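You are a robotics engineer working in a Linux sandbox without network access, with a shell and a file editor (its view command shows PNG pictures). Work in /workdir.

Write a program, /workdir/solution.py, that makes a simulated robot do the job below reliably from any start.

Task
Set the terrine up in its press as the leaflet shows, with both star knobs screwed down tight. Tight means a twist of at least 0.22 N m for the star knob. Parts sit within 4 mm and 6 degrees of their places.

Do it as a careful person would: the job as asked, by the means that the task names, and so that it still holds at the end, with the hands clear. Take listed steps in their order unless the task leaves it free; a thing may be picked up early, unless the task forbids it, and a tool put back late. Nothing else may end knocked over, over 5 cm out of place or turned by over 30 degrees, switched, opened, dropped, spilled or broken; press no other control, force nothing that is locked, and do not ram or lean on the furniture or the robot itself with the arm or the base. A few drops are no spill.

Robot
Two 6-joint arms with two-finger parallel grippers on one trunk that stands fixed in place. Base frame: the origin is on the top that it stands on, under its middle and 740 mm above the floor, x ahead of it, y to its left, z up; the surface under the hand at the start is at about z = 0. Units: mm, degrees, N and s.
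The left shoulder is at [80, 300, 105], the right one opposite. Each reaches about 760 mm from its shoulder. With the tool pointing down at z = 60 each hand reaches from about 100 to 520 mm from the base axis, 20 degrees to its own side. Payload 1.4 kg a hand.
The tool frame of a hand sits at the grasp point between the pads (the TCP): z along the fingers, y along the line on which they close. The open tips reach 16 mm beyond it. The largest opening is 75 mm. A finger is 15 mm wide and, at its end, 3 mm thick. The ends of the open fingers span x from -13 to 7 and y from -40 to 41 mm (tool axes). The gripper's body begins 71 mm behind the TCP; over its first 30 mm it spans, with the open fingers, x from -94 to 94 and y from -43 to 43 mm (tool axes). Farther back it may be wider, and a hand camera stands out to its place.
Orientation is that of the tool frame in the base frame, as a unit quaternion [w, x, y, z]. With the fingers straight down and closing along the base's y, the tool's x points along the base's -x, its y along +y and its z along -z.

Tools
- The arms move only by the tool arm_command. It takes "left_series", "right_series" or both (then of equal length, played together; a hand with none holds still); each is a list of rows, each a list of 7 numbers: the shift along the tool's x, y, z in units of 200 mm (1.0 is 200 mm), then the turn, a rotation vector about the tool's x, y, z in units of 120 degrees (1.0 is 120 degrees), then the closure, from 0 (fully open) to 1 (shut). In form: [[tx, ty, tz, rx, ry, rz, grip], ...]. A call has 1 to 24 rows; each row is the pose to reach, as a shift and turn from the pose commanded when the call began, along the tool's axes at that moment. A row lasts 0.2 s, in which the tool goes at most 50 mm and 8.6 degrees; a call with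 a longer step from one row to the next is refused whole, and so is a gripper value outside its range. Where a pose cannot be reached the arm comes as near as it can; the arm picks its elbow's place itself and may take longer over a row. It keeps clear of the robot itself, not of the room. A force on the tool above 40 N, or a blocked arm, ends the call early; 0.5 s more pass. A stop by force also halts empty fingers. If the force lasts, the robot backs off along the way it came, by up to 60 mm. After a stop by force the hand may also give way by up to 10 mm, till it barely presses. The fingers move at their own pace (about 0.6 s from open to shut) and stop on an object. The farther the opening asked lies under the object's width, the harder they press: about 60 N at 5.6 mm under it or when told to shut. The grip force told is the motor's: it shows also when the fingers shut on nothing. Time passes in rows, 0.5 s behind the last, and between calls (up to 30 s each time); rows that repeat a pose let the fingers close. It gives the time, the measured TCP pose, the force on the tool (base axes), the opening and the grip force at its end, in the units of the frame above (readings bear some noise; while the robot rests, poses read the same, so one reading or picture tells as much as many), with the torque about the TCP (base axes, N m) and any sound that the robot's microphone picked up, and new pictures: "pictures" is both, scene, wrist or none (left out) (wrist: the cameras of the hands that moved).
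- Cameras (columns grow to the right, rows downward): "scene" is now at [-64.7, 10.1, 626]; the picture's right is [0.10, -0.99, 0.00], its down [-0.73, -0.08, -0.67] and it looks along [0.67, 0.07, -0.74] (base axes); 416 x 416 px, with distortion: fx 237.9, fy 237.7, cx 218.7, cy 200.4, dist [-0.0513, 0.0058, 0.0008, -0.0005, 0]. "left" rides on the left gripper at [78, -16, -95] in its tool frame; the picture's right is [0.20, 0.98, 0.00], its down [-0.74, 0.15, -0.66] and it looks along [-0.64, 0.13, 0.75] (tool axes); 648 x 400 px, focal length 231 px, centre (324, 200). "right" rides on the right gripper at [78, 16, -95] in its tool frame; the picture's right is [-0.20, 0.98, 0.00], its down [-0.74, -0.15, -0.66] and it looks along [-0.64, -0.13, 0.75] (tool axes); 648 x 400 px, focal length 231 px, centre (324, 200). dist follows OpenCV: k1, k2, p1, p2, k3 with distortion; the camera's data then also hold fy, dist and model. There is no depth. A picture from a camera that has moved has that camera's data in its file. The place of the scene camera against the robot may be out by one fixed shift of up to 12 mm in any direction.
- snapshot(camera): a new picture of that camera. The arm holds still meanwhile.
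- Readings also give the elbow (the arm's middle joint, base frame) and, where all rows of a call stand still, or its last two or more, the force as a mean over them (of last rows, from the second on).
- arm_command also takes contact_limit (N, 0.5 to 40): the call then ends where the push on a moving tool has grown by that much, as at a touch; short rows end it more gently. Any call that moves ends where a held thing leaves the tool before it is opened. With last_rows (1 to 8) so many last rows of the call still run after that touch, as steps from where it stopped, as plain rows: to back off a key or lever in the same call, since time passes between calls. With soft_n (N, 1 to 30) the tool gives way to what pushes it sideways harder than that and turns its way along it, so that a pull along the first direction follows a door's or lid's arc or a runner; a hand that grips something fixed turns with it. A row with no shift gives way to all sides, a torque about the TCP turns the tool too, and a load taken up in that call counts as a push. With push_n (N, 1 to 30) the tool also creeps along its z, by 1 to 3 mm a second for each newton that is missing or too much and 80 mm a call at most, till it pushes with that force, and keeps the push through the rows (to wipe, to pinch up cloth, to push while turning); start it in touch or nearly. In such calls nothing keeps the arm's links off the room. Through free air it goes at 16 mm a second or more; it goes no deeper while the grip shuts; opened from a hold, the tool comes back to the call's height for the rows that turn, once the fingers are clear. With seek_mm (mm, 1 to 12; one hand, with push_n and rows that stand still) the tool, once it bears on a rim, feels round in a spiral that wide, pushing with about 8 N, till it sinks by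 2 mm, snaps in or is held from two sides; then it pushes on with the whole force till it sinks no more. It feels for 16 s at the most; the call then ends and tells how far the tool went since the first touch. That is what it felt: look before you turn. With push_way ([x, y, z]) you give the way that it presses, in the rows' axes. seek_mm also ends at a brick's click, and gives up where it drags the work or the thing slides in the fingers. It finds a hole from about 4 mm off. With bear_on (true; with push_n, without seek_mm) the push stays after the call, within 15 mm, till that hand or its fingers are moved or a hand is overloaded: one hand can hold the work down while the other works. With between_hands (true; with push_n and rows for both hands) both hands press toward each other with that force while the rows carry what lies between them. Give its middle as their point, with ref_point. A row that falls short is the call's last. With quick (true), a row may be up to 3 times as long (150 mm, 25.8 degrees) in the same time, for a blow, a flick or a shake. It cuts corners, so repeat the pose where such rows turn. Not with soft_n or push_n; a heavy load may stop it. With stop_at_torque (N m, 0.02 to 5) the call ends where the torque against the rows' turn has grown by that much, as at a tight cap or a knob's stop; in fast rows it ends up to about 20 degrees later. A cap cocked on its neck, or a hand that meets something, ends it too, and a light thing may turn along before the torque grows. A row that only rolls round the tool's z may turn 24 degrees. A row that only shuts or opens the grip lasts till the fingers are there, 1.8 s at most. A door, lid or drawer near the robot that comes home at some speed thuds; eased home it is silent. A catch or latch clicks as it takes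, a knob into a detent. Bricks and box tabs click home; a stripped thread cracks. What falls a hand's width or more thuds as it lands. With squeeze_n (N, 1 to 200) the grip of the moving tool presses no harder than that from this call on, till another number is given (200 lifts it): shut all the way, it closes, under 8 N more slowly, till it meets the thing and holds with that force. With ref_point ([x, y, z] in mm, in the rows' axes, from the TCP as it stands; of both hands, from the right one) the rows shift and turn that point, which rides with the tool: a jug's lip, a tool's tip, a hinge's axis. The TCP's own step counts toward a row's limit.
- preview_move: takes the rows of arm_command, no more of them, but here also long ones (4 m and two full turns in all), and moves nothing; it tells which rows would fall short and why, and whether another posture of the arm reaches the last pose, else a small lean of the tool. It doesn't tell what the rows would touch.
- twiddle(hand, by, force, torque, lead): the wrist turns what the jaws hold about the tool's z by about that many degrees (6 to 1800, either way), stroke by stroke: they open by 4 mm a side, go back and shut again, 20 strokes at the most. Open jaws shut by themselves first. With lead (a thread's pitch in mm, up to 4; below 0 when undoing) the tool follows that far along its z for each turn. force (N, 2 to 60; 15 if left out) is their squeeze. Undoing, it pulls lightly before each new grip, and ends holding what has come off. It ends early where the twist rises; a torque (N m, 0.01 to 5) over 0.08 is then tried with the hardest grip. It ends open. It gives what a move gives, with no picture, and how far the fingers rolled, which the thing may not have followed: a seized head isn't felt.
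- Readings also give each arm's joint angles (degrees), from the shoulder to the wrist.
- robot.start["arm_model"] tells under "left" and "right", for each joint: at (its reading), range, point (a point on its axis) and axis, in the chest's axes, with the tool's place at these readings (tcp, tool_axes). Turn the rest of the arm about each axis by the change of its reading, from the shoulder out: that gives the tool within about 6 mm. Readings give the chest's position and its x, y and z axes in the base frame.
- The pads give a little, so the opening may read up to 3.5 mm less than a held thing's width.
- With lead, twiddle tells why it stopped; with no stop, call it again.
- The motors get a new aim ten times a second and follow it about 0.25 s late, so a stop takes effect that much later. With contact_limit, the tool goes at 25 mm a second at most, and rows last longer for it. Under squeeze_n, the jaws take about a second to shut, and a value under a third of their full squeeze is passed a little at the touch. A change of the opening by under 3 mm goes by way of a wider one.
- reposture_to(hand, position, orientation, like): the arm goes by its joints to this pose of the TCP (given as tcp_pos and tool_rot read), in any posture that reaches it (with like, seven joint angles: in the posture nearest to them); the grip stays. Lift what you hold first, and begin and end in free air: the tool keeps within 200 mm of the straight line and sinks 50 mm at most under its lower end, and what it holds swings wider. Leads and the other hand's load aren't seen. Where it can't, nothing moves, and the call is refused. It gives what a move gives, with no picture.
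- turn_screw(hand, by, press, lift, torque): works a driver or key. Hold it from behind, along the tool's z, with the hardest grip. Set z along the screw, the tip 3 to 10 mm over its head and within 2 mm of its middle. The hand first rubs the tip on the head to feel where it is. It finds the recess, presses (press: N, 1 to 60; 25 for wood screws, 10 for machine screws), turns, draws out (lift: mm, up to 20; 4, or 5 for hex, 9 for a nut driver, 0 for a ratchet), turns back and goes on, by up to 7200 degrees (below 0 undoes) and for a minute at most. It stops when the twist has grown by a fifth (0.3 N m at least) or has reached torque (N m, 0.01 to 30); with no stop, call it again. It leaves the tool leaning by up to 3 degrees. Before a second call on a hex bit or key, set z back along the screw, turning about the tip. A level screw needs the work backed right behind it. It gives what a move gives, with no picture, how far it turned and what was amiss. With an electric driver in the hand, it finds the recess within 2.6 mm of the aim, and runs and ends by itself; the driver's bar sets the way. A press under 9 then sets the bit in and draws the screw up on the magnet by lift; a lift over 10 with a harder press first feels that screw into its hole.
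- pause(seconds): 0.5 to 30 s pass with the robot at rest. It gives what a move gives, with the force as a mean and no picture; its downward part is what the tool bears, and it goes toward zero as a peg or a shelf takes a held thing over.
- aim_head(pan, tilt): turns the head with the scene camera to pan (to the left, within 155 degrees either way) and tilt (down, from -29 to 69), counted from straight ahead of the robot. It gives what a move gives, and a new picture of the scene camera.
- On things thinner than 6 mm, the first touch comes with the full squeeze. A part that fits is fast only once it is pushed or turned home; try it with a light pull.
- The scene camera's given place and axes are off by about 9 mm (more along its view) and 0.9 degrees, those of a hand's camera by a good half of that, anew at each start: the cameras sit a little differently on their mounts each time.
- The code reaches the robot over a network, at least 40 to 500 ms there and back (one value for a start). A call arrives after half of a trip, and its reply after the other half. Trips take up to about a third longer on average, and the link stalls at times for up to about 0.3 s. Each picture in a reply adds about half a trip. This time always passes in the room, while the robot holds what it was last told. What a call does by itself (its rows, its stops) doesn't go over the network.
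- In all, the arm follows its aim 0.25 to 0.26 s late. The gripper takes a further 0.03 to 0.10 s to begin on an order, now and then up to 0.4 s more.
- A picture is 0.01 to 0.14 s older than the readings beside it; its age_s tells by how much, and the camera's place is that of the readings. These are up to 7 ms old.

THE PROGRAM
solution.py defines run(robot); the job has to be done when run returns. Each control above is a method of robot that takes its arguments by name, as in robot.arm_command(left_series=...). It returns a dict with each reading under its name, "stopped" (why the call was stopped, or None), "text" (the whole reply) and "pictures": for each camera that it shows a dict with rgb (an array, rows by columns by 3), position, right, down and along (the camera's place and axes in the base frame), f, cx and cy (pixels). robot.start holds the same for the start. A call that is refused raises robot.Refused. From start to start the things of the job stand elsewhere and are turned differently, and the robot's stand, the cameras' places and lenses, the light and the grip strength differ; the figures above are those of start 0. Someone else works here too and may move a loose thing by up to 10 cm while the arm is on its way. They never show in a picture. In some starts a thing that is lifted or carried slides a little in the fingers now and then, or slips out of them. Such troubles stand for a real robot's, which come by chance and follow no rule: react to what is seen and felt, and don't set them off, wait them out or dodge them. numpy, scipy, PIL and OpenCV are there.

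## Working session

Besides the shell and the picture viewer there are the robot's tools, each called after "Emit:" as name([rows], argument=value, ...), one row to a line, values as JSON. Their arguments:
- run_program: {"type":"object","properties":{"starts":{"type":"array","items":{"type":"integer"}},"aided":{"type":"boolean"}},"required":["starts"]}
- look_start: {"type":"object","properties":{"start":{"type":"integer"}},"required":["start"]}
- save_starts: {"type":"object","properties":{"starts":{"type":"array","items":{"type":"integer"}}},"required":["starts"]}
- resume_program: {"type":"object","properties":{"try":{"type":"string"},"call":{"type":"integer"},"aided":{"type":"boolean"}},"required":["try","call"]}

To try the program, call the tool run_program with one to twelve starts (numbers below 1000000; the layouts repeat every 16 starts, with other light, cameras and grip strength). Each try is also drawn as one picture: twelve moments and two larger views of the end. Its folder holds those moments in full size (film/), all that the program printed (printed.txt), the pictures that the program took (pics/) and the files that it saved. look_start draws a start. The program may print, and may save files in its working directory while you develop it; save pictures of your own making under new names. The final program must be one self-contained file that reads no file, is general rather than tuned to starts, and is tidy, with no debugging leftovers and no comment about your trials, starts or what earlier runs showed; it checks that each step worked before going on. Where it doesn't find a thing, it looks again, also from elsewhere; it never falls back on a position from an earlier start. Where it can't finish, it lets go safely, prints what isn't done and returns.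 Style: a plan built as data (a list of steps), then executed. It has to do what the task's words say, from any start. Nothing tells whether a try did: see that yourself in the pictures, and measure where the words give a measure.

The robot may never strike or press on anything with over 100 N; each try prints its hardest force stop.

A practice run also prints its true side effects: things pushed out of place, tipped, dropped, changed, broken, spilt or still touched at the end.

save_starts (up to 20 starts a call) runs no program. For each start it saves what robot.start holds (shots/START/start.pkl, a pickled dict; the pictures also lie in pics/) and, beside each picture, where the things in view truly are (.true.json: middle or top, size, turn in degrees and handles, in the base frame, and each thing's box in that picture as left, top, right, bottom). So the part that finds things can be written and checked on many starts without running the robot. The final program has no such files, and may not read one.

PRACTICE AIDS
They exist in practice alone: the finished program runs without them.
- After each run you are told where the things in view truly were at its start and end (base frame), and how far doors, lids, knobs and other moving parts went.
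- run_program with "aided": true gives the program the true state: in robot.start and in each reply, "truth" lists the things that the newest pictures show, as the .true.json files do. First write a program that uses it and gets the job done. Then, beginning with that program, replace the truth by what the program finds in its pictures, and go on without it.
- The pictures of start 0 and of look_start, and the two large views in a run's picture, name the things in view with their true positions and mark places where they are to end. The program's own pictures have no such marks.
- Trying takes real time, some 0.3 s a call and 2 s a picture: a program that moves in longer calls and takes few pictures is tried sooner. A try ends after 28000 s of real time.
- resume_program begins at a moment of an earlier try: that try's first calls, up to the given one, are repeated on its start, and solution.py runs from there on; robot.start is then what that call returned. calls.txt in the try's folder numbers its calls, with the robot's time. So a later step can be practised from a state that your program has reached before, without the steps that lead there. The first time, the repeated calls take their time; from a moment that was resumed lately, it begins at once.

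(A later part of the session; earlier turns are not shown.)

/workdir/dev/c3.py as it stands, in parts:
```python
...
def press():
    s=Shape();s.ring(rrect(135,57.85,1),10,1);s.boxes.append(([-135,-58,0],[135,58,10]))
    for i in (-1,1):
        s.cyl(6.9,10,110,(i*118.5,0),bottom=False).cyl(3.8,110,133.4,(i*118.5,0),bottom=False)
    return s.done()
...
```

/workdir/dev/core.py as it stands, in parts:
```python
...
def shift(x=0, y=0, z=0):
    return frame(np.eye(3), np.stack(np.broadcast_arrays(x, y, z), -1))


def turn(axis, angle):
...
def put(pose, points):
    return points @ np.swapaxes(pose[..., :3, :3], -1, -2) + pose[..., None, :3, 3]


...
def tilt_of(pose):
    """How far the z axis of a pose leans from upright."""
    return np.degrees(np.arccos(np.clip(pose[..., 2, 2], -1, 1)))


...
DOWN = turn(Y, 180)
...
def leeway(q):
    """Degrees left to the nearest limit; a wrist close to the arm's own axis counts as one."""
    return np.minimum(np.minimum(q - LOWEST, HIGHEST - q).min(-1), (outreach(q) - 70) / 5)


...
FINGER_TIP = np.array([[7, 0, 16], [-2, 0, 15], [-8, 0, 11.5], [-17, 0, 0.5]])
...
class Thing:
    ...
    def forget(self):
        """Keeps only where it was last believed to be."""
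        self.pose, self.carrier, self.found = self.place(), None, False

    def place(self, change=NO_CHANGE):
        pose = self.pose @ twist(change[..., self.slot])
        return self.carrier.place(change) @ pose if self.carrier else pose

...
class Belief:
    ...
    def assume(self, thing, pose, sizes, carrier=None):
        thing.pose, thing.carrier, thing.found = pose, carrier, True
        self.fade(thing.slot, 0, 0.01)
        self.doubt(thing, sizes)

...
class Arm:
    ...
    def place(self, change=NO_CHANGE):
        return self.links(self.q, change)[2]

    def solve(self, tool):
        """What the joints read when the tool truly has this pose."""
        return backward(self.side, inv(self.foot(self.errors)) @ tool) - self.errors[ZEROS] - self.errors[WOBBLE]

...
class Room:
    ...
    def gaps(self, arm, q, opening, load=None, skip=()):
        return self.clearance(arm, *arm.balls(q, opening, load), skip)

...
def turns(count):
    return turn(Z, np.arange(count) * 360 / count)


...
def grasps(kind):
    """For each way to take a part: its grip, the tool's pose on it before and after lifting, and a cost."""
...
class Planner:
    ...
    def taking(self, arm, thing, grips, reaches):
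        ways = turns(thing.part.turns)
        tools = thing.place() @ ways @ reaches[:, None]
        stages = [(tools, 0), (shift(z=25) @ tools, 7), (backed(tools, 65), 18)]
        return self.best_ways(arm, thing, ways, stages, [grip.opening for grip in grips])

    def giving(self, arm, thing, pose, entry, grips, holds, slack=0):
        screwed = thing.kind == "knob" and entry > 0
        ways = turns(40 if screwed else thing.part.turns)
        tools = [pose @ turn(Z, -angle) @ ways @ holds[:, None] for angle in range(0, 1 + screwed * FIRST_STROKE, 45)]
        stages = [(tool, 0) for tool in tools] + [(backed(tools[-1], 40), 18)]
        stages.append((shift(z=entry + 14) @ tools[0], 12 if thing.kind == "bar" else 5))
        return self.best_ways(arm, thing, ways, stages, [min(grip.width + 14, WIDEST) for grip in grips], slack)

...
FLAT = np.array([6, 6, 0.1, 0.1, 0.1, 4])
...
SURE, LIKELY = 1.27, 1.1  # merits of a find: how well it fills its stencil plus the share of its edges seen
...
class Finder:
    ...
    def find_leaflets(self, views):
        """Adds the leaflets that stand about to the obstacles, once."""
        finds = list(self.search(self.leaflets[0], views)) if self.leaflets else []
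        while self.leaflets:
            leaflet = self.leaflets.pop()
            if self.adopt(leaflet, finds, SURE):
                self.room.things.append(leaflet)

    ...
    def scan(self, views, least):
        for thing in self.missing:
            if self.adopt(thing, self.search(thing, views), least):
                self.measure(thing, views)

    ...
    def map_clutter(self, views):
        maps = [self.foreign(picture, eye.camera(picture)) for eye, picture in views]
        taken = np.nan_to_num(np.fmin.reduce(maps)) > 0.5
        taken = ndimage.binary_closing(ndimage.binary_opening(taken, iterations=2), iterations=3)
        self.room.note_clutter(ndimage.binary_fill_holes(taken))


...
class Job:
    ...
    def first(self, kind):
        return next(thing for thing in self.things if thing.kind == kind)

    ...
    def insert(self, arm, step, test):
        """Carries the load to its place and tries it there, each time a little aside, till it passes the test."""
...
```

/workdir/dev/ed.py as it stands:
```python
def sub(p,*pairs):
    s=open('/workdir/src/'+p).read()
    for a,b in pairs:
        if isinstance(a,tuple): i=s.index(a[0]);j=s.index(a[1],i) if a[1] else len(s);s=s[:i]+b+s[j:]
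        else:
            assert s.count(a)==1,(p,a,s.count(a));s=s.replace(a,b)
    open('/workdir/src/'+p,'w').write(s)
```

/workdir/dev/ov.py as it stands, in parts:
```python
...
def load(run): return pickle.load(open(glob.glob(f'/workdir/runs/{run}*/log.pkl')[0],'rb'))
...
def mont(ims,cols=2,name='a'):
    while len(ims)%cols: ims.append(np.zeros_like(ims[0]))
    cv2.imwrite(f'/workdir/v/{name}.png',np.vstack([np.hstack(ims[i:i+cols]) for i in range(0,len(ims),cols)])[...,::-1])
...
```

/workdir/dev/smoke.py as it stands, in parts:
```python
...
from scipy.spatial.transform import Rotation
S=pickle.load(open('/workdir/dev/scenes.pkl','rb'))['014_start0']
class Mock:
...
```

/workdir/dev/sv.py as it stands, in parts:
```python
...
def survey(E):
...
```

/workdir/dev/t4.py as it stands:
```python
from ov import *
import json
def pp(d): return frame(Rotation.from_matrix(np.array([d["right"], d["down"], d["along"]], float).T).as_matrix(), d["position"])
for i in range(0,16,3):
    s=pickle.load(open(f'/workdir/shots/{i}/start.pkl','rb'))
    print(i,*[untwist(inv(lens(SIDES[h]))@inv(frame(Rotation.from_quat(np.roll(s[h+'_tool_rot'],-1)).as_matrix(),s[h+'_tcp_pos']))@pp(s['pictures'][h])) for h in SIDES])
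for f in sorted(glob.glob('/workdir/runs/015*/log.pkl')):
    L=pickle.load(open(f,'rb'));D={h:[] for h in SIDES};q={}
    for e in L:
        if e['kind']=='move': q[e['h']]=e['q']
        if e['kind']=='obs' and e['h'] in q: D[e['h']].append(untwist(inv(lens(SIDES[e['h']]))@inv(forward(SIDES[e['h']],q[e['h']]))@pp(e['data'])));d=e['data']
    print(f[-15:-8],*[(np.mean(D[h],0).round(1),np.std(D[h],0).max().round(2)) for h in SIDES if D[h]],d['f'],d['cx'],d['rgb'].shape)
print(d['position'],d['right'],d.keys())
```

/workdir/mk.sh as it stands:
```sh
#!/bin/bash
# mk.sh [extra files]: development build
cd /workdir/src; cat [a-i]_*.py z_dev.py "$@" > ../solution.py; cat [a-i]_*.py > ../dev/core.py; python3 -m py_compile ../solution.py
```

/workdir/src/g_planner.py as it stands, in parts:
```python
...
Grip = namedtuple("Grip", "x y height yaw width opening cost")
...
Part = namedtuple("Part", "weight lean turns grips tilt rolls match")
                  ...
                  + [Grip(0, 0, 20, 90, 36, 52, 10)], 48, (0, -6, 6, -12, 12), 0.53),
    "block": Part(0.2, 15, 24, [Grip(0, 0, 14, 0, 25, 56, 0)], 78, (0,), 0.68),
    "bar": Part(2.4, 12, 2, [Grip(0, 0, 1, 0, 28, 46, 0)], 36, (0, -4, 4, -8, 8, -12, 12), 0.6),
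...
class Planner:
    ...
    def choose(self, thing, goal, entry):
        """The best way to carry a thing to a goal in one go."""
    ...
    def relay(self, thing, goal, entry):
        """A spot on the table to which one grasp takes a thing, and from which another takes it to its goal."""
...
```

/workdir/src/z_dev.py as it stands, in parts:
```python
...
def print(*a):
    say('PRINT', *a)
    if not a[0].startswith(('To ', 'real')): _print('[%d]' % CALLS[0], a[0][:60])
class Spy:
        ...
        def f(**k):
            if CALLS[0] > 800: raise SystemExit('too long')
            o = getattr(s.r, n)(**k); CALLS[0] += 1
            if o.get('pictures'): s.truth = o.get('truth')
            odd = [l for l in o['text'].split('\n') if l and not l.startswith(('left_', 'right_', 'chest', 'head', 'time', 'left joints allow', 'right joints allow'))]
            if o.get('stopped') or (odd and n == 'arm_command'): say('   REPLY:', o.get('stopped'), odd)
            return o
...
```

```bash
cd /workdir && ./mk.sh && cat > dev/t3.py <<'E'
from sv import *
for run,n in (('023_start60',241),('023_start62',193),('023_start57',252)):
    L=load(run);E=[e for e in L if e['kind']=='scene'][:3];job,views=survey(E);f=job.finder
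    f.find_leaflets(views);f.scan(views,SURE);f.map_clutter(views)
    O=[e for e in L if e['kind']=='obs' and e['n']==n and e['thing']=='block' and tilt_of(e['place'])>60][-1]
    b=job.first('block');job.belief.assume(b,O['place'],FLAT)
    for th in job.things:
        if th.kind in('tray','mould','plate') or th.kind=='block' and th is not b: th.forget()
    P=job.planner;grips,reaches,holds,costs=P.grasps['block']
    print(run,b.place()[:3].round(2).tolist())
    tl=[round(np.degrees(np.arctan2(-r[0,2],-r[2,2]))) for r in reaches];print(tl)
    for flip in (0,1):
      if flip: job.belief.assume(b, b.place() @ shift(z=b.shape.height) @ turn(X, 180), FLAT)
      for arm in job.arms:
        ways=turns(24);tools=b.place()@ways@reaches[:,None]
        q=arm.solve(tools);lw=leeway(q);g=job.room.gaps(arm,q,56,skip=[b])
        g=np.where(lw>2.5,g,-99)
        print(flip,arm.name,'gap',g.max(1).round(0));print('   taking',P.taking(arm,b,grips,reaches)[0].round(0))
      for arm in job.arms: print('   giving',arm.name,P.giving(arm,b,job.press.place()@shift(48,0,70),7.5,grips,holds)[0].round(0))
E
./py dev/t3.py 2>&1 | cut -c1-220
```

```text
023_start60 [[-0.0, 0.32, -0.95, 477.08], [-0.0, -0.95, -0.32, -112.08], [-1.0, 0.0, 0.0, 12.2]]
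[78, 72, 66, 60, 54, 48, 42, 36, 30, 24, 18, 12, 6, 0, -6, -12, -18, -24, -30, -36, -42, -48, -54, -60, -66, -72, -78]
0 left gap [ -4.  -5.  -5.  -6.  -6.  -6.  -6. -11. -15. -21. -24. -30. -34. -35. -37. -37. -37. -37. -32. -21. -10.   1.   8.   0.  -1.  -1.  -2.]
   taking [inf inf inf inf inf inf inf inf inf inf inf inf inf inf inf inf inf inf inf inf inf inf inf inf inf inf inf]
0 right gap [  3.   2.   2.   2.   1.   1.  -4. -11. -15. -21. -36. -61. -99. -99. -99. -99. -99. -99. -99. -99. -99. -99. -99. -99. -99. -99. -99.]
   taking [inf inf inf inf inf inf inf inf inf inf inf inf inf inf inf inf inf inf inf inf inf inf inf inf inf inf inf]
   giving left [10.  5.  4.  3.  3.  3.  3.  3.  3.  3.  3.  4.  4.  4.  4.  3.  3.  3.  3.  2.  2.  2.  2.  2.  4.  8. inf]
   giving right [11.  6.  5.  5. inf inf inf inf inf inf inf inf inf inf inf inf inf inf inf  3.  2.  2.  2.  2.  3.  7. inf]
1 left gap [-23. -18. -24. -24. -43. -47. -99. -99. -99. -99. -99. -99. -99. -99. -99. -99. -99. -99. -99. -99. -99. -39. -29. -18. -19. -12. -13.]
   taking [inf inf inf inf inf inf inf inf inf inf inf inf inf inf inf inf inf inf inf inf inf inf inf inf inf inf inf]
1 right gap [-99. -99. -99. -99. -99. -99. -99. -99. -99. -99. -99. -99. -99. -99. -99. -99. -99. -99. -99. -99. -99. -99. -99. -99. -99. -99. -99.]
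   taking [inf inf inf inf inf inf inf inf inf inf inf inf inf inf inf inf inf inf inf inf inf inf inf inf inf inf inf]
   giving left [10.  5.  4.  3.  3.  3.  3.  3.  3.  3.  3.  4.  4.  4.  4.  3.  3.  3.  3.  2.  2.  2.  2.  2.  4.  8. inf]
   giving right [11.  6.  5.  5. inf inf inf inf inf inf inf inf inf inf inf inf inf inf inf  3.  2.  2.  2.  2.  3.  7. inf]
023_start62 [[-0.0, 0.97, -0.25, 214.1], [0.0, 0.25, 0.97, -216.27], [1.0, 0.0, -0.0, 12.2]]
[78, 72, 66, 60, 54, 48, 42, 36, 30, 24, 18, 12, 6, 0, -6, -12, -18, -24, -30, -36, -42, -48, -54, -60, -66, -72, -78]
0 left gap [ -1.  -2.  -3.  -3.  -4.  -4.  -9. -14. -15. -21. -24. -30. -36. -99. -99. -99. -99. -99. -41. -38. -35. -99. -37. -37. -43. -99. -99.]
   taking [inf inf inf inf inf inf inf inf inf inf inf inf inf inf inf inf inf inf inf inf inf inf inf inf inf inf inf]
0 right gap [ -1.  -5.  -5. -12. -12. -96. -56. -59. -63. -99. -99. -99. -99. -99. -99. -99. -99. -56. -33. -21. -17.  -5.   0.   0.  -1.  -1.  -2.]
   taking [inf inf inf inf inf inf inf inf inf inf inf inf inf inf inf inf inf inf inf inf inf inf inf inf inf inf inf]
   giving left [ 7.  4.  3.  3.  3.  3.  3.  3.  3.  3.  3.  3.  4.  4.  4.  3.  3.  2.  2.  2.  2.  2.  2.  2.  3.  4. 13.]
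   giving right [inf  8.  7.  6.  6.  6.  6.  6.  6.  7. 10. inf inf inf inf inf inf  3.  3.  2.  2.  2.  2.  2.  2.  4. 13.]
1 left gap [-99. -99. -99. -99. -99. -99. -99. -99. -99. -99. -99. -99. -99. -99. -99. -99. -99. -99. -99. -99. -99. -99. -99. -99. -99. -99. -99.]
   taking [inf inf inf inf inf inf inf inf inf inf inf inf inf inf inf inf inf inf inf inf inf inf inf inf inf inf inf]
1 right gap [ -0.  -1.  -1.  -0.  -0.  -1.  -4. -11. -15. -96. -71. -76. -81. -85. -96. -96. -73. -50. -32. -21. -10.  -6.  -2.  -1.  -1.  -1.  -1.]
   taking [inf inf inf inf inf inf inf inf inf inf inf inf inf inf inf inf inf inf inf inf inf inf inf inf inf inf inf]
   giving left [ 7.  4.  3.  3.  3.  3.  3.  3.  3.  3.  3.  3.  4.  4.  4.  3.  3.  2.  2.  2.  2.  2.  2.  2.  3.  4. 13.]
   giving right [inf  8.  7.  6.  6.  6.  6.  6.  6.  7. 10. inf inf inf inf inf inf  3.  3.  2.  2.  2.  2.  2.  2.  4. 13.]
023_start57 [[-0.0, 0.95, 0.32, 334.88], [-0.0, -0.32, 0.95, -113.96], [1.0, -0.0, 0.0, 12.2]]
[78, 72, 66, 60, 54, 48, 42, 36, 30, 24, 18, 12, 6, 0, -6, -12, -18, -24, -30, -36, -42, -48, -54, -60, -66, -72, -78]
0 left gap [  3.   2.   2.   2.   1.   1. -10. -19. -25. -26. -36. -30. -34. -35. -42. -42. -47. -44. -41. -30. -15.  -8.   0.   0.  -1.  -1.  -2.]
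   taking [inf inf inf inf inf inf inf inf inf inf inf inf inf inf inf inf inf inf inf inf inf inf inf inf inf inf inf]
0 right gap [-99. -99. -99. -99. -99. -99. -99. -99. -99. -99. -99. -99. -99. -99. -99. -99. -99. -99. -99. -99. -99. -99. -99. -19. -13.  -6.  -2.]
   taking [inf inf inf inf inf inf inf inf inf inf inf inf inf inf inf inf inf inf inf inf inf inf inf inf inf inf inf]
   giving left [ 7.  4.  4.  4.  4.  4.  4.  3.  3.  3.  3.  3.  4.  4.  4.  3.  3.  2.  2.  2.  2.  2.  3.  3.  3.  5. 14.]
   giving right [ 7.  4.  3.  3.  3.  3.  3.  3.  3.  4.  4.  5.  8. 16. inf  4.  3.  3.  3.  3.  3.  3.  3.  3.  3.  5. 14.]
1 left gap [-99. -99. -37. -99. -99. -99. -99. -99. -99. -99. -99. -99. -99. -99. -99. -99. -99. -99. -99. -99. -99. -99. -99. -11. -10.  -7.  -6.]
   taking [inf inf inf inf inf inf inf inf inf inf inf inf inf inf inf inf inf inf inf inf inf inf inf inf inf inf inf]
1 right gap [  3.   2.   2.   2.   1.   1.  -4. -11. -15. -21. -24. -30. -99. -99. -99. -99. -99. -99. -99. -66. -66. -29. -24. -18. -99. -99. -99.]
   taking [inf inf inf inf inf inf inf inf inf inf inf inf inf inf inf inf inf inf inf inf inf inf inf inf inf inf inf]
   giving left [ 7.  4.  4.  4.  4.  4.  4.  3.  3.  3.  3.  3.  4.  4.  4.  3.  3.  2.  2.  2.  2.  2.  3.  3.  3.  5. 14.]
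   giving right [ 7.  4.  3.  3.  3.  3.  3.  3.  3.  4.  4.  5.  8. 16. inf  4.  3.  3.  3.  3.  3.  3.  3.  3.  3.  5. 14.]
```

```bash
cd /workdir && cat dev/ed.py && cat > /tmp/e.py <<'E'
import sys;sys.path.insert(0,'/workdir/dev')
from ed import *
sub('b_parts.py' if 0 else 'g_planner.py',('''    "block": Part(0.2, 15, 24, [Grip(0, 0, 14, 0, 25, 56, 0)], 78, (0,), 0.68),''','''    "block": Part(0.2, 15, 24, [Grip(x, 0, 14, 0, 25, 56, 2 * abs(x)) for x in (0, -5, 5)], 78, (0,), 0.68),'''))
E
python3 /tmp/e.py && ./mk.sh && cat > dev/t3.py <<'E'
from sv import *
for run,n in (('023_start60',241),('023_start62',193),('023_start57',252)):
    L=load(run);E=[e for e in L if e['kind']=='scene'][:3];job,views=survey(E);f=job.finder
    f.find_leaflets(views);f.scan(views,SURE);f.map_clutter(views)
    O=[e for e in L if e['kind']=='obs' and e['n']==n and e['thing']=='block' and tilt_of(e['place'])>60][-1]
    b=job.first('block');job.belief.assume(b,O['place'],FLAT)
    for th in job.things:
        if th.kind in('tray','mould','plate') or th.kind=='block' and th is not b: th.forget()
    P=job.planner;grips,reaches,holds,costs=P.grasps['block']
    print(run,b.place()[:3].round(2).tolist())
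    goal=job.press.place()@shift(48,0,70)
    for flip in (0,1):
      if flip: job.belief.assume(b, b.place() @ shift(z=b.shape.height) @ turn(X, 180), FLAT)
      c=P.choose(b,goal,7.5);r=P.relay(b,goal,7.5)
      print(flip,c.cost,c.arm and (c.arm.name,c.grip,round(np.degrees(np.arctan2(-c.hold[0,2],-c.hold[2,2]))),tilt_of(c.hold@DOWN),tilt_of(b.place()@c.reach@DOWN),put(b.place()@c.reach,FINGER_TIP)[:,2].min()),'relay',r[0])
E
./py dev/t3.py 2>&1 | cut -c1-260
```

```text
def sub(p,*pairs):
    s=open('/workdir/src/'+p).read()
    for a,b in pairs:
        if isinstance(a,tuple): i=s.index(a[0]);j=s.index(a[1],i) if a[1] else len(s);s=s[:i]+b+s[j:]
        else:
            assert s.count(a)==1,(p,a,s.count(a));s=s.replace(a,b)
    open('/workdir/src/'+p,'w').write(s)
023_start60 [[-0.0, 0.32, -0.95, 477.08], [-0.0, -0.95, -0.32, -112.08], [-1.0, 0.0, 0.0, 12.2]]
0 41.046464983565926 ('right', Grip(x=5, y=0, height=14, yaw=0, width=25, opening=56, cost=10), -60, np.float64(59.999999999999986), np.float64(29.999356500747194), np.float64(1.8070242010571071)) relay inf
1 inf None relay inf
023_start62 [[-0.0, 0.97, -0.25, 214.1], [0.0, 0.25, 0.97, -216.27], [1.0, 0.0, -0.0, 12.2]]
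0 59.21719233924674 ('right', Grip(x=-5, y=0, height=14, yaw=0, width=25, opening=56, cost=10), 53, np.float64(54.00000000000002), np.float64(38.606606881952835), np.float64(8.328729646216406)) relay inf
1 102.22358849217991 ('right', Grip(x=-5, y=0, height=14, yaw=0, width=25, opening=56, cost=10), 78, np.float64(78.00000000000001), np.float64(19.122704429878567), np.float64(6.836264737466495)) relay inf
023_start57 [[-0.0, 0.95, 0.32, 334.88], [-0.0, -0.32, 0.95, -113.96], [1.0, -0.0, 0.0, 12.2]]
0 36.93059426315379 ('left', Grip(x=5, y=0, height=14, yaw=0, width=25, opening=56, cost=10), 54, np.float64(53.999999999999986), np.float64(35.99583093694697), np.float64(1.615679980112148)) relay inf
1 34.24473517594668 ('right', Grip(x=5, y=0, height=14, yaw=0, width=25, opening=56, cost=10), 48, np.float64(47.999999999999986), np.float64(42.00416906339334), np.float64(1.5922237343803296)) relay inf
```

```bash
cd /workdir && cat > /tmp/e.py <<'E'
from ov import *
ims=[]
for s in (48,50,54,49):
    L=load('023_start%d'%s);E=[e for e in L if e['kind']=='scene']
    E=[e for e in E if e['n']>(375 if s==49 else 28)][:3]
    e=E[1 if s!=49 else 2];im=cv2.resize((255*(e['data']['rgb']/255.)**0.75).astype(np.uint8),None,fx=1.5,fy=1.5,interpolation=cv2.INTER_CUBIC);ims.append(im)
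    print(s,[(t['name'],t['centre'],t['yaw'],t['tilt']) for t in e['truth'] if t['name'] in ('drip tray','terrine mould','bridge bar')])
mont(ims,2)
E
cp /tmp/e.py dev/t4.py; ./py dev/t4.py | cut -c1-300
```

```text
48 [('drip tray', [429.0, 303.0, 45.0], 149.0, 22), ('terrine mould', [557.0, 241.0, 30.0], -169.0, 0), ('bridge bar', [553.0, -83.0, 6.0], -92.0, 0)]
50 [('drip tray', [339.0, 325.0, 47.0], 85.0, 23), ('terrine mould', [411.0, 237.0, 30.0], -3.0, 0), ('bridge bar', [172.0, 99.0, 6.0], 59.0, 0)]
54 [('drip tray', [269.0, 268.0, 23.0], 115.0, 8), ('terrine mould', [577.0, 431.0, 30.0], -157.0, 0), ('bridge bar', [205.0, 126.0, 6.0], -95.0, 0)]
49 [('drip tray', [459.0, -221.0, 21.0], 110.0, 0), ('terrine mould', [460.0, -220.0, 45.0], 110.0, 0), ('bridge bar', [368.0, -119.0, 17.0], -85.0, 0)]
```

View /workdir/v/a.png

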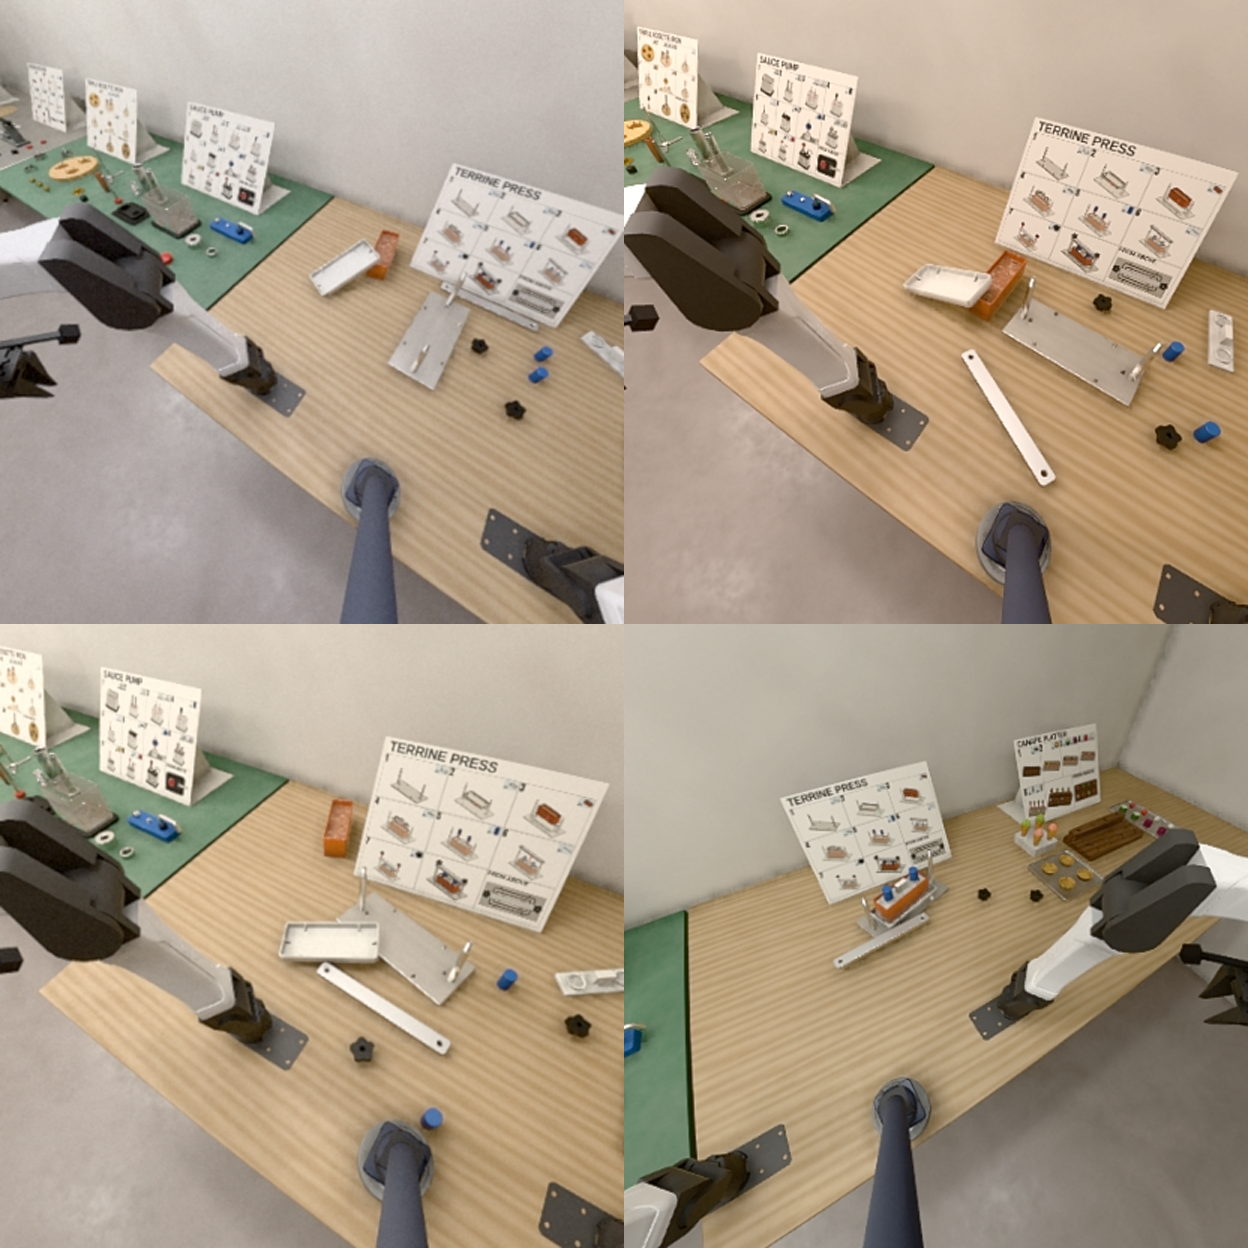

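```bash
cd /workdir && sed -n 67,170p runs/023_start54/say.txt | grep -E "ADOPT tray|tray|PRINT" | cut -c1-230 | head -30; echo; sed -n 67,170p runs/023_start50/say.txt | grep -E "ADOPT tray|tray|PRINT" | cut -c1-230 | head -24; echo;  sed -n 67,150p runs/023_start48/say.txt | grep -E "ADOPT tray|tray|PRINT" | cut -c1-230 | head -12
```

```text
[27] STRESS drop tray [273.2 267.7  69.3] share 0.12
[29] PRINT To place the tray: stress drop.
[35] ADOPT tray 1.27 False 1.15[281 275   0] 1.13[280 276   0] 1.10[277 272   6] 1.08[277 272   7] 0.84[355 165  21]
[38] ADOPT tray 1.27 False 1.13[281 276   0] 1.12[282 275   0] 1.12[277 273   6] 1.09[276 271   9] 0.95[335 148   7]
[42] ADOPT tray 1.27 False 0.85[355 170  23] 0.79[356 150  11]
[44] ADOPT tray 1.27 False 0.85[339 157  10] 0.80[333 143  17] 0.71[ 442 -421    0] 0.55[ 435 -395   -2]
[46] ADOPT tray 1.27 False 0.85[339 136  12] 0.75[366 144  27] 0.68[ 489 -415    0] 0.67[ 480 -385   19] 0.67[ 454 -427    0]
[48] ADOPT tray 1.27 False 0.79[351 152  19] 0.79[348 147  12]
[50] ADOPT tray 1.27 False 0.79[364 145  12] 0.78[365 155  19]
[52] ADOPT tray 1.27 False 0.66[237 716   0] 0.58[191 775   0]
[54] ADOPT tray 1.27 False 0.87[330 148  20] 0.81[333 150   8]
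[57] ADOPT tray 1.27 False 0.83[341 154  10] 0.83[341 158  18] 0.74[ 443 -399    0] 0.60[ 443 -401   -1]
[73] ADOPT tray 1.27 False 0.94[330 155  20] 0.82[350 160  11]
[75] ADOPT tray 1.27 False 1.06[279 270  10] 0.99[375 138  15] 0.99[375 140  11] 0.88[280 270   0] 0.68[325 788   0]
[77] ADOPT tray 1.27 False 0.86[344 155  15] 0.85[346 147  17]
[79] ADOPT tray 1.27 False
[81] ADOPT tray 1.27 False 0.64[ 550 -799   10]
[83] ADOPT tray 1.27 False 0.89[345 149  12] 0.88[348 142  15] 0.54[257 702   0]
[85] ADOPT tray 1.27 False 0.95[370 137   6] 0.92[371 137  15]
[88] ADOPT tray 1.27 False
[88] ADOPT tray 1.1 (array([283.2, 271.5,   0. ]), -60, 0) 1.15[283 271   0] 1.13[282 272   0] 1.13[282 270   0] 1.13[284 271   0] 1.12[279 267   6]
[88]    obs head tray OK s0.51 l367 [-0.9 -0.5 -0.1  0.  -0.   0.2] at [282.3 272.   10. ]
[88]    obs head tray OK s0.53 l332 [ 0.3  0.2  0.1  0.  -0.  -0.1] at [282.6 271.8  10. ]
[88]    obs head tray OK s0.43 l361 [-0.3  0.2  0.1  0.  -0.   0.2] at [282.8 272.1  10. ]
[88]    obs head tray OK s0.52 l365 [ 0.9 -0.6 -0.6 -0.1 -0.1  0.1] at [281.3 274.3  10. ]
[88]    obs head tray OK s0.50 l357 [ 0.2 -0.   0.2  0.  -0.  -0.1] at [281.4 274.4  10. ]
[88]    obs head tray none None None at [281.4 274.4  10. ]
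[88]    obs left tray OK s0.42 l434 [ 1.6 -5.4 -1.2 -0.6  0.3 -1.9] at [281.2 273.4  10. ]
[88]    obs left tray none None None at [281.2 273.4  10. ]
[88]    obs left tray none None None at [281.2 273.4  10. ]

[28] STRESS drop tray [339.  296.7  71.4] share 0.14
[30] PRINT To place the tray: stress drop.
[36] ADOPT tray 1.27 False 1.12[372 339   0] 1.12[371 341   0] 1.06[368 340   2] 1.00[368 334   4] 0.85[366  42  19]
[39] ADOPT tray 1.27 False 1.21[374 338   0] 1.16[374 341   0] 1.05[370 334   5] 1.03[372 338   3] 1.00[346  41   7]
[43] ADOPT tray 1.27 False 0.80[365  56  20] 0.80[370  56  12]
[45] ADOPT tray 1.27 False 0.96[347  44  10] 0.79[352  53  14]
[47] ADOPT tray 1.27 False 0.98[349  57  16] 0.94[353  60  18]
[49] ADOPT tray 1.27 False 0.87[382  40  11] 0.85[384  52  19]
[51] ADOPT tray 1.27 False 0.84[329 324   0] 0.83[756 366   0] 0.68[757 364   6]
[53] ADOPT tray 1.27 False 0.85[369  37  24] 0.85[365  39  12] 0.69[ 482 -127    0]
[55] ADOPT tray 1.27 False 0.86[377  37  29] 0.71[366  39  11] 0.61[505 158   0] 0.57[-57 -41   0] 0.55[511 128   0]
[57] ADOPT tray 1.27 False 1.02[343  31   5] 0.86[385  44  31]
[73] ADOPT tray 1.27 False 0.88[360  32  17] 0.87[358  39  10] 0.85[317 790   0] 0.75[358 649   0]
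[75] ADOPT tray 1.27 False 0.98[345  43   7] 0.82[372  56  24] 0.78[597 667   9]
[77] ADOPT tray 1.27 False 0.82[368  37  11] 0.75[379  48  24] 0.59[ 544 -457    0]
[79] ADOPT tray 1.27 False 0.99[364  37  20] 0.99[367  32  14] 0.69[ 472 -434    0] 0.68[ 528 -476    0] 0.66[ 474 -434   23]
[81] ADOPT tray 1.27 False 0.84[ 472 -448    0] 0.79[ 477 -480   -2] 0.73[ 460 -436   17] 0.67[ 526 -467    0] 0.65[ 477 -515    0]
[83] ADOPT tray 1.27 False
[85] ADOPT tray 1.27 False 0.88[356  38   8] 0.86[358  31  12] 0.55[ 96 795   0] 0.50[112 709   0] 0.43[ 97 798  10]
[87] ADOPT tray 1.27 False 1.02[342  48  15] 1.02[348  34   8]
[87] ADOPT tray 1.1 (array([374.5, 337.1,  -0. ]), -71, 0) 1.21[374 337   0] 1.17[373 335   0] 1.16[375 338   0] 1.15[372 337   0] 1.06[386  69  21]
[87]    obs head tray none s0.35 l238 [ 0.9 -1.8 -0.1 -0.   0.  -1.8] at [374.5 337.1  10. ] err [ 35.5  12.1 -37. ] yaw 23.8 tilt 23
[87]    obs head tray none s0.33 l209 [ 0.7 -2.  -0.1 -0.   0.  -1.3] at [374.5 337.1  10. ] err [ 35.5  12.1 -37. ] yaw 23.8 tilt 23
[87]    obs head tray OK s0.48 l51 [ 0.   0.   0.   0.  -0.   0.9] at [374.5 337.1  10. ] err [ 35.5  12.1 -37. ] yaw 24.7 tilt 23

[26] STRESS drop tray [463.1 270.   81.1] share 0.3
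[28] PRINT To place the tray: stress drop.
[34] ADOPT tray 1.27 False 1.05[499 317   0] 1.05[486 306   0] 1.04[486 301   0] 1.03[451 324   0] 1.02[447 327   0]
[37] ADOPT tray 1.27 False 1.07[500 313   0] 1.06[501 307   0] 1.06[443 313   0] 1.06[ 601 -177    0] 1.04[451 324   0]
[41] ADOPT tray 1.27 False 0.98[447 310  15] 0.96[388  38  18] 0.96[393  35  12] 0.95[523 307   0] 0.88[445 315   0]
[43] ADOPT tray 1.27 False 0.81[381  -7  27] 0.76[ -61 -563    8] 0.72[377  34   9]
[45] ADOPT tray 1.27 False 1.00[382  38   8] 1.00[374  45  16]
[48] ADOPT tray 1.27 False 1.08[375   2  23] 0.95[375  11  12] 0.62[598 -90   2]
[50] ADOPT tray 1.27 False 0.78[629 438  10] 0.69[564 406  13] 0.65[364 677   0] 0.62[658 450   0] 0.61[497 385   0]
[53] ADOPT tray 1.27 False 0.80[378  14  18] 0.80[ 476 -437   12] 0.79[ 475 -490    0] 0.78[404 267   0] 0.77[381  14  12]
[55] ADOPT tray 1.27 False 0.95[379  38   4] 0.89[427 308  18] 0.77[ 478 -556    0] 0.76[ 468 -530   14] 0.72[382  14  19]
[57] ADOPT tray 1.27 False 0.87[448 338   0] 0.81[376  15  12] 0.81[381  19  19] 0.71[459 316  -1] 0.63[ 493 -553    0]
```

```bash
cd /workdir && cat src/c_vision.py src/d_belief.py
```

```text
# ---------------------------------------------------------------- pictures

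RANDOM = np.random.default_rng(0)
# How each contrast mixes red, green and blue, in pictures scaled so that the table's wood is (1, 1, 1).
MIXES = np.array([(0, 0, 0.7), (-0.55, -0.45, 0), (-0.72, -0.3, 0.33), (1.6, -1.6, 0), (0.33, 0.33, 0.33),
                  (-0.5, 0, 0.5)], np.float32)
FAINT = 0.035  # the slope per pixel at which an edge counts half
SWELL = 0.5  # pixels by which a picture may show things too large or small
Fit = namedtuple("Fit", "offset information support length")


def wood_colour(rgb):
    """The commonest warm colour of a picture."""
    image = cv2.GaussianBlur(rgb.astype(np.float32), (0, 0), 1) + 4
    red, yellow = np.log(image[..., 0] / image[..., 1]), np.log(image[..., 1] / image[..., 2])
    warm = (red + yellow > 0.33) & (red + yellow < 1.2) & (image[..., 0] > 70) & (red > 0) & (yellow > 0)
    counts, marks, _ = np.histogram2d(red[warm], yellow[warm], 60, [[0, 0.9], [0, 0.9]])
    i, j = np.unravel_index(cv2.GaussianBlur(counts, (0, 0), 1.5).argmax(), counts.shape)
    return np.median(image[warm & (abs(red - marks[i]) < 0.07) & (abs(yellow - marks[j]) < 0.12)], 0)


def ramp(value, none, full):
    return np.clip((value - none) / (full - none), 0, 1)


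def likeness(colours, tint):
    """How far colours, taken against the wood, are grey or white (LIGHT), DARK, BLUE or ORANGE."""
    red, green, blue = np.moveaxis(np.log(colours + 0.03), -1, 0)
    cool, bright = blue - red, colours.mean(-1)
    if tint == LIGHT:
        grey = ramp(cool, 0.1, 0.26) * ramp(cool, 0.85, 0.6) * ramp(2 * green - red - blue, 0.4, 0.2)
        return grey * ramp(bright, 0.3, 0.5)
    if tint == DARK:
        return ramp(bright, 0.55, 0.3) * ramp(cool, 1.2, 0.7)
    if tint == BLUE:
        return ramp(cool, 0.5, 0.85) * ramp(blue - green, 0.15, 0.35)
    return ramp(red - green, 0.08, 0.22)


def pick(image, pixels):
    pixels = pixels.astype(np.float32)
    return cv2.remap(image, pixels[..., 0], pixels[..., 1], cv2.INTER_LINEAR, borderMode=cv2.BORDER_REPLICATE)


class Picture:
    """One camera picture, with its colours taken against the table's wood."""

    def __init__(self, data, wood):
        self.data, self.size = data, np.array(data["rgb"].shape[1::-1])
        axes = np.array([data["right"], data["down"], data["along"]], float).T
        self.pose = frame(Rotation.from_matrix(axes).as_matrix(), data["position"])
        self.image = cv2.GaussianBlur((data["rgb"] / wood).astype(np.float32), (0, 0), 0.6)
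        self.covered = np.zeros(self.image.shape[:2], np.uint8)
        self.fields, self.joints = {}, None

    def project(self, points):
        """Pixels of points given in the camera's frame."""
        data, depth = self.data, np.maximum(points[..., 2], 5)
        x, y = np.clip(points[..., 0] / depth, -2, 2), np.clip(points[..., 1] / depth, -2, 2)
        if data.get("dist") is not None:
            k1, k2, p1, p2, k3 = data["dist"][:5]
            r = x * x + y * y
            swell = 1 + r * (k1 + r * (k2 + r * k3))
            x, y = (x * swell + 2 * p1 * x * y + p2 * (r + 2 * x * x),
                    y * swell + 2 * p2 * x * y + p1 * (r + 2 * y * y))
        return np.stack([data["f"] * x + data["cx"], data.get("fy", data["f"]) * y + data["cy"]], -1) - 0.5

    def index(self, pixels):
        pixels = np.clip(pixels + 0.5, 0, self.size - 1).astype(int)
        return pixels[..., 1], pixels[..., 0]

    def shows(self, pixels):
        return ((pixels > 2) & (pixels < self.size - 3)).all(-1) & (self.covered[self.index(pixels)] == 0)

    def cover(self, points, margin):
        """Takes the hull of some points out of the picture."""
        hull = cv2.convexHull(self.project(points).round().astype(np.int32))
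        cv2.fillConvexPoly(self.covered, hull, 1)
        cv2.polylines(self.covered, [hull], True, 1, 2 * margin)

    def field(self, contrast, blur):
        """Blurred directions of one contrast's edges, as complex numbers; for metal the angle is doubled."""
        if (contrast, blur) not in self.fields:
            level = cv2.GaussianBlur(self.image.mean(2), (0, 0), 2) + 0.2
            slopes = []
            for mix in MIXES[[METAL, COOL] if contrast == METAL else [contrast]]:
                mixed = self.image @ mix
                slopes.append((cv2.Sobel(mixed, -1, 1, 0) + 1j * cv2.Sobel(mixed, -1, 0, 1)) / (-8 * level))
            power = sum(abs(slope) ** 2 for slope in slopes)
            field = sum(slope ** 2 for slope in slopes) if contrast == METAL else slopes[0] * np.sqrt(power)
            field = field / (power + (1.5 * FAINT) ** 2) * (self.covered == 0)
            self.fields[contrast, blur] = (cv2.GaussianBlur(field.real, (0, 0), blur)
                                           + 1j * cv2.GaussianBlur(field.imag, (0, 0), blur))
        return self.fields[contrast, blur]

    def edges_near(self, pixels, outward, contrasts, reach):
        """For each model point: how far out the likeliest edge lies, and how clear it is."""
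        steps = np.arange(-reach - 1, reach + 1.1, 0.5)
        line = pixels[:, None] + outward[:, None] * steps[:, None]
        along = (outward[:, ::-1] * (1, -1))[:, None]
        colours = sum(pick(self.image, line + k * along) for k in (-1, 0, 1)) / 3
        drop = (colours[:, :-2] - colours[:, 2:]) / (colours.mean((1, 2), keepdims=True) + 0.2)
        slope = np.where((contrasts == METAL)[:, None], np.hypot(drop @ MIXES[METAL], drop @ MIXES[COOL]),
                         np.maximum((drop * MIXES[contrasts][:, None]).sum(2), 0))
        before, here, after = slope[:, :-2], slope[:, 1:-1], slope[:, 2:]
        places = steps[2:-2] + np.clip((before - after) / np.minimum(before - 2 * here + after, -1e-9) / 4, -0.3, 0.3)
        clear = (here >= before) * (here > after) * here ** 2 / (here ** 2 + FAINT ** 2)
        clear = clear * np.minimum(here / 0.15, 1) ** 0.3 * np.exp(-(places / (0.4 * reach)) ** 2 / 2)
        inside = colours[contrasts == BLUE][:, np.maximum(np.arange(len(steps) - 4) - 4, 0)]
        clear[contrasts == BLUE] *= ramp(inside[..., 2] / (inside[..., 0] + 0.01), 1.3, 1.7)
        best = np.arange(len(pixels)), clear.argmax(1)
        return places[best], clear[best]


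class Sighting:
    """Fits a shape to one picture.  seen is its expected pose before the camera and spread the covariance
    of that pose in its own axes; others lists the (shape, pose before the camera) that may hide it."""

    def __init__(self, picture, shape, seen, spread, others=()):
        self.picture, self.shape, self.seen, self.spread, self.others = picture, shape, seen, spread, others

    def visible(self, offset):
        """The edge points in view: their places, pixels, outward normals, lengths in pixels and contrasts."""
        pose = self.seen @ twist(offset)
        points, runs, contrasts = self.shape.edges(inv(pose)[:3, 3])
        before = put(pose, points)
        pixels = self.picture.project(before)
        keep = (before[:, 2] > 30) & self.picture.shows(pixels)
        keep[keep] = in_sight(np.zeros(3), before[keep], self.others)
        points, pixels = points[keep], pixels[keep]
        along = self.picture.project(put(pose, points + runs[keep] / 10)) - pixels
        lengths = norm(along, axis=1) + 1e-9
        return points, pixels, along[:, ::-1] * (-1, 1) / lengths[:, None], lengths * 10, contrasts[keep]

    def guesses(self):
        """Offsets to start from: where the pose is uncertain, the best of many random ones."""
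        points, pixels, outward, lengths, contrasts = self.visible(np.zeros(6))
        if len(points) < 8:
            return [], 0
        few = slice(None, None, 1 + len(points) // 120)
        points, pixels, normals, contrasts = points[few], pixels[few], outward[few] @ (1, 1j), contrasts[few]
        root = np.linalg.cholesky(self.spread)

        def project(offsets):
            return self.picture.project(put(self.seen @ twist(offsets), points))

        stray = np.sqrt(((project(root.T) - pixels) ** 2).sum(0).mean())
        best, scale = np.zeros((1, 6)), 1.3
        while stray * scale > 1.2:
            blur = float(np.clip(round(stray * scale / 4), 1, 5))
            count = int(np.clip(400 * stray * scale, 1000, 6000))
            draws = best[RANDOM.integers(len(best), size=count)] + RANDOM.normal(size=(count, 6)) * scale
            rows, columns = self.picture.index(project(draws @ root.T))
            score = np.zeros(count)
            for contrast in set(contrasts):
                some = contrasts == contrast
                wanted = np.conj(normals[some] ** (2 if contrast == METAL else 1))
                found = self.picture.field(contrast, blur)[rows[:, some], columns[:, some]]
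                score += np.maximum((found * wanted).real, 0) @ lengths[few][some]
            score *= np.exp(-0.006 * (draws ** 2).sum(1))
            best, scale = draws[np.argsort(-score)[:25]], scale / 3.5
        starts = []
        for offset in np.r_[best @ root.T]:
            if len(starts) < 3 and all(abs(project(offset) - project(start)).max() > 2 for start in starts):
                starts.append(offset)
        return starts + [np.zeros(6)] * bool(1 < stray < 6), stray

    def refine(self, offset):
        """Moves the shape onto the edges nearby, which may all seem a little swollen or shrunk.

        The support is the share of its edges that are found; ends and sides count alike, however long they are.
        """
        prior, state = np.diag(np.full(7, 1 / SWELL ** 2)), np.r_[offset, 0]
        prior[:6, :6] = np.linalg.inv(self.spread)
        for reach in (5, 4, 3, 2.5, 2, 2):
            points, pixels, outward, lengths, contrasts = self.visible(state[:6])
            if len(points) < 8:
                return None
            misses, clear = self.picture.edges_near(pixels + outward * state[6], outward, contrasts, reach)
            nudged = self.picture.project(put(self.seen @ twist(state[:6] + np.eye(6) * 0.01), points))
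            slopes = np.vstack([((nudged - pixels) * outward).sum(2) / 0.01, np.ones(len(points))])
            weighted = slopes * (clear * lengths / 4)
            known = weighted @ slopes.T
            state = state + np.linalg.solve(known + prior, weighted @ misses - prior @ state)
        information = known[:6, :6] - np.outer(known[6, :6], known[6, :6]) / (known + prior)[6, 6]
        shares = lengths * slopes[:2] ** 2 / ((slopes[:2] ** 2).sum(0) + 1e-9) + 10 * lengths / lengths.sum()
        return Fit(state[:6], information, np.mean(shares @ clear / shares.sum(1)), lengths.sum())

    def fit(self):
        fits = [fit for fit in map(self.refine, self.guesses()[0]) if fit]
        prior = np.linalg.inv(self.spread)
        return max(fits, key=lambda fit: fit.support - 0.004 * fit.offset @ prior @ fit.offset, default=None)


# ---------------------------------------------------------------- what the robot believes

NO_CHANGE = np.zeros(144)  # room for the whole state of the filter
FIT_ERROR = np.array([0.2, 0.2, 0.25, 0.15, 0.15, 0.08])
STACK_ERROR = 4 * FIT_ERROR
ON_TABLE = np.array([1, 1, 0.02, 0.02, 0.02, 0.6])
LEAST_SUPPORT, NO_SUPPORT = 0.4, 0.27  # the shares of its edges that show a thing to be there, or not


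class Thing:
    """A part.  Its pose is in the frame of its carrier: a hand, the press or, with none, the base."""

    def __init__(self, belief, kind):
        self.kind, self.shape, self.part = kind, SHAPES.get(kind), PARTS.get(kind)
        self.pose, self.carrier, self.found, self.support, self.riders = np.eye(4), None, False, 0, []
        self.slot = belief.enlist(self, np.ones(6))

    @property
    def held(self):
        return isinstance(self.carrier, Arm)

    @property
    def known(self):
        return self.found and (not isinstance(self.carrier, Thing) or self.carrier.known)

    def correct(self, change):
        self.pose = self.pose @ twist(change)

    def forget(self):
        """Keeps only where it was last believed to be."""
        self.pose, self.carrier, self.found = self.place(), None, False

    def place(self, change=NO_CHANGE):
        pose = self.pose @ twist(change[..., self.slot])
        return self.carrier.place(change) @ pose if self.carrier else pose

    def scatter(self, sizes):
        """The covariance, in its own axes, of shifts and turns along and about its carrier's axes."""
        if not self.held:
            return scatter(self.pose, sizes)
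        axes = untwist(inv(self.pose) @ twist(np.eye(6) * 0.01) @ self.pose).T * 100
        return (axes * np.square(sizes)) @ axes.T


class Forecast:
    """What is expected of a pose that is a function of the filter's state, and how surely."""

    def __init__(self, belief, function, error=FIT_ERROR):
        self.belief, self.function, self.pose, self.error = belief, function, function(NO_CHANGE), error
        self.slopes = untwist(inv(self.pose) @ function(np.eye(len(belief.covariance)) * 0.01)).T * 100

    def spread(self):
        return self.slopes @ self.belief.covariance @ self.slopes.T + np.diag(self.error ** 2)

    def learn(self, offset, information):
        """Takes in a measurement, given by the offset that is likeliest with it and by its information."""
        cross, spread = self.belief.covariance @ self.slopes.T, self.spread()
        gain, change = cross @ np.linalg.inv(spread), np.zeros(len(cross))
        for _ in range(3):
            change += gain @ (offset - untwist(inv(self.pose) @ self.function(change)))
        drop = cross @ information @ np.linalg.solve(np.eye(6) + spread @ information, cross.T)
        self.belief.covariance -= (drop + drop.T) / 2
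        for member in self.belief.members:
            member.correct(change[member.slot])


class Belief:
    """A Kalman filter over the errors of the cameras and arms and the poses of the things."""

    def __init__(self):
        self.members, self.covariance = [], np.zeros((0, 0))

    def enlist(self, member, sizes):
        first = len(self.covariance)
        self.members.append(member)
        self.covariance = np.pad(self.covariance, (0, len(sizes)))
        self.covariance[first:, first:] = np.diag(sizes ** 2)
        return np.arange(first, len(self.covariance))

    def backup(self):
        return deepcopy((self.covariance, [{name: value for name, value in vars(member).items()
                                            if name in ("errors", "pose")} for member in self.members]))

    def restore(self, backup):
        self.covariance, estimates = deepcopy(backup)
        for member, estimate in zip(self.members, estimates):
            vars(member).update(estimate)

    def fade(self, slot, keep, sizes):
        self.covariance[slot] *= keep
        self.covariance[:, slot] *= keep
        self.covariance[slot, slot] += (1 - keep ** 2) * np.square(sizes)

    def doubt(self, thing, sizes):
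        """Allows that a thing has moved on its carrier."""
        self.covariance[np.ix_(thing.slot, thing.slot)] += thing.scatter(sizes)

    def assume(self, thing, pose, sizes, carrier=None):
        thing.pose, thing.carrier, thing.found = pose, carrier, True
        self.fade(thing.slot, 0, 0.01)
        self.doubt(thing, sizes)

    def hand_over(self, thing, carrier, sizes):
        """Gives a thing, where it is, to another carrier."""
        forecast = Forecast(self, lambda change: inv(carrier.place(change)) @ thing.place(change)
                            if carrier else thing.place(change))
        self.covariance[thing.slot] = forecast.slopes @ self.covariance
        self.covariance[:, thing.slot] = self.covariance @ forecast.slopes.T
        thing.pose, thing.carrier = forecast.pose, carrier
        self.doubt(thing, sizes)

    def constrain(self, thing, pose, sizes):
        """Learns that a thing has a pose on its carrier, give or take the sizes."""
        forecast = Forecast(self, lambda change: thing.pose @ twist(change[..., thing.slot]))
        spread, slack = forecast.spread(), thing.scatter(sizes)
        forecast.learn(spread @ np.linalg.solve(spread + slack, untwist(inv(thing.pose) @ pose)), np.linalg.inv(slack))

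    def observe(self, eye, picture, thing, others=(), drifts=(), least=LEAST_SUPPORT):
        """Measures a thing in a picture; it may have drifted in one of the given ways.

        Tells whether it is there, or None if the picture leaves that open.  A thing with riders is first
        fitted together with them, lest their edges be taken for its own.
        """
        def measure(shape, hiding, drifts, error):
            forecast = Forecast(self, lambda change: inv(eye.camera(picture, change)) @ thing.place(change), error)
            hiding = [(other.shape, forecast.pose @ inv(thing.place()) @ other.place()) for other in hiding]

            def fit_after(drift):
                return Sighting(picture, shape, forecast.pose, forecast.spread() + thing.scatter(drift), hiding).fit()

            drift = np.zeros(6)
            fit = fit_after(drift)
            if not fit or fit.length < 20:
                return NO_SUPPORT
            for sizes in drifts:
                moved = fit.support < 0.85 and fit_after(sizes)
                if moved and moved.length > 0.7 * fit.length and moved.support > max(fit.support, 0.45) + 0.1:
                    fit, drift = moved, sizes
            if fit.support > least:
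                self.doubt(thing, drift)
                forecast.learn(fit.offset, fit.information)
            return fit.support

        if thing.riders:
            stack = Stack([(thing.shape, np.eye(4))] + [(rider.shape, rider.pose) for rider in thing.riders])
            rest = [other for other in others if other not in thing.riders]
            thing.support = measure(stack, rest, drifts, STACK_ERROR)
            if thing.support > least:
                measure(thing.shape, others, (), FIT_ERROR)
        else:
            thing.support = measure(thing.shape, others, drifts, FIT_ERROR)
        return True if thing.support > least else False if thing.support < NO_SUPPORT else None
```

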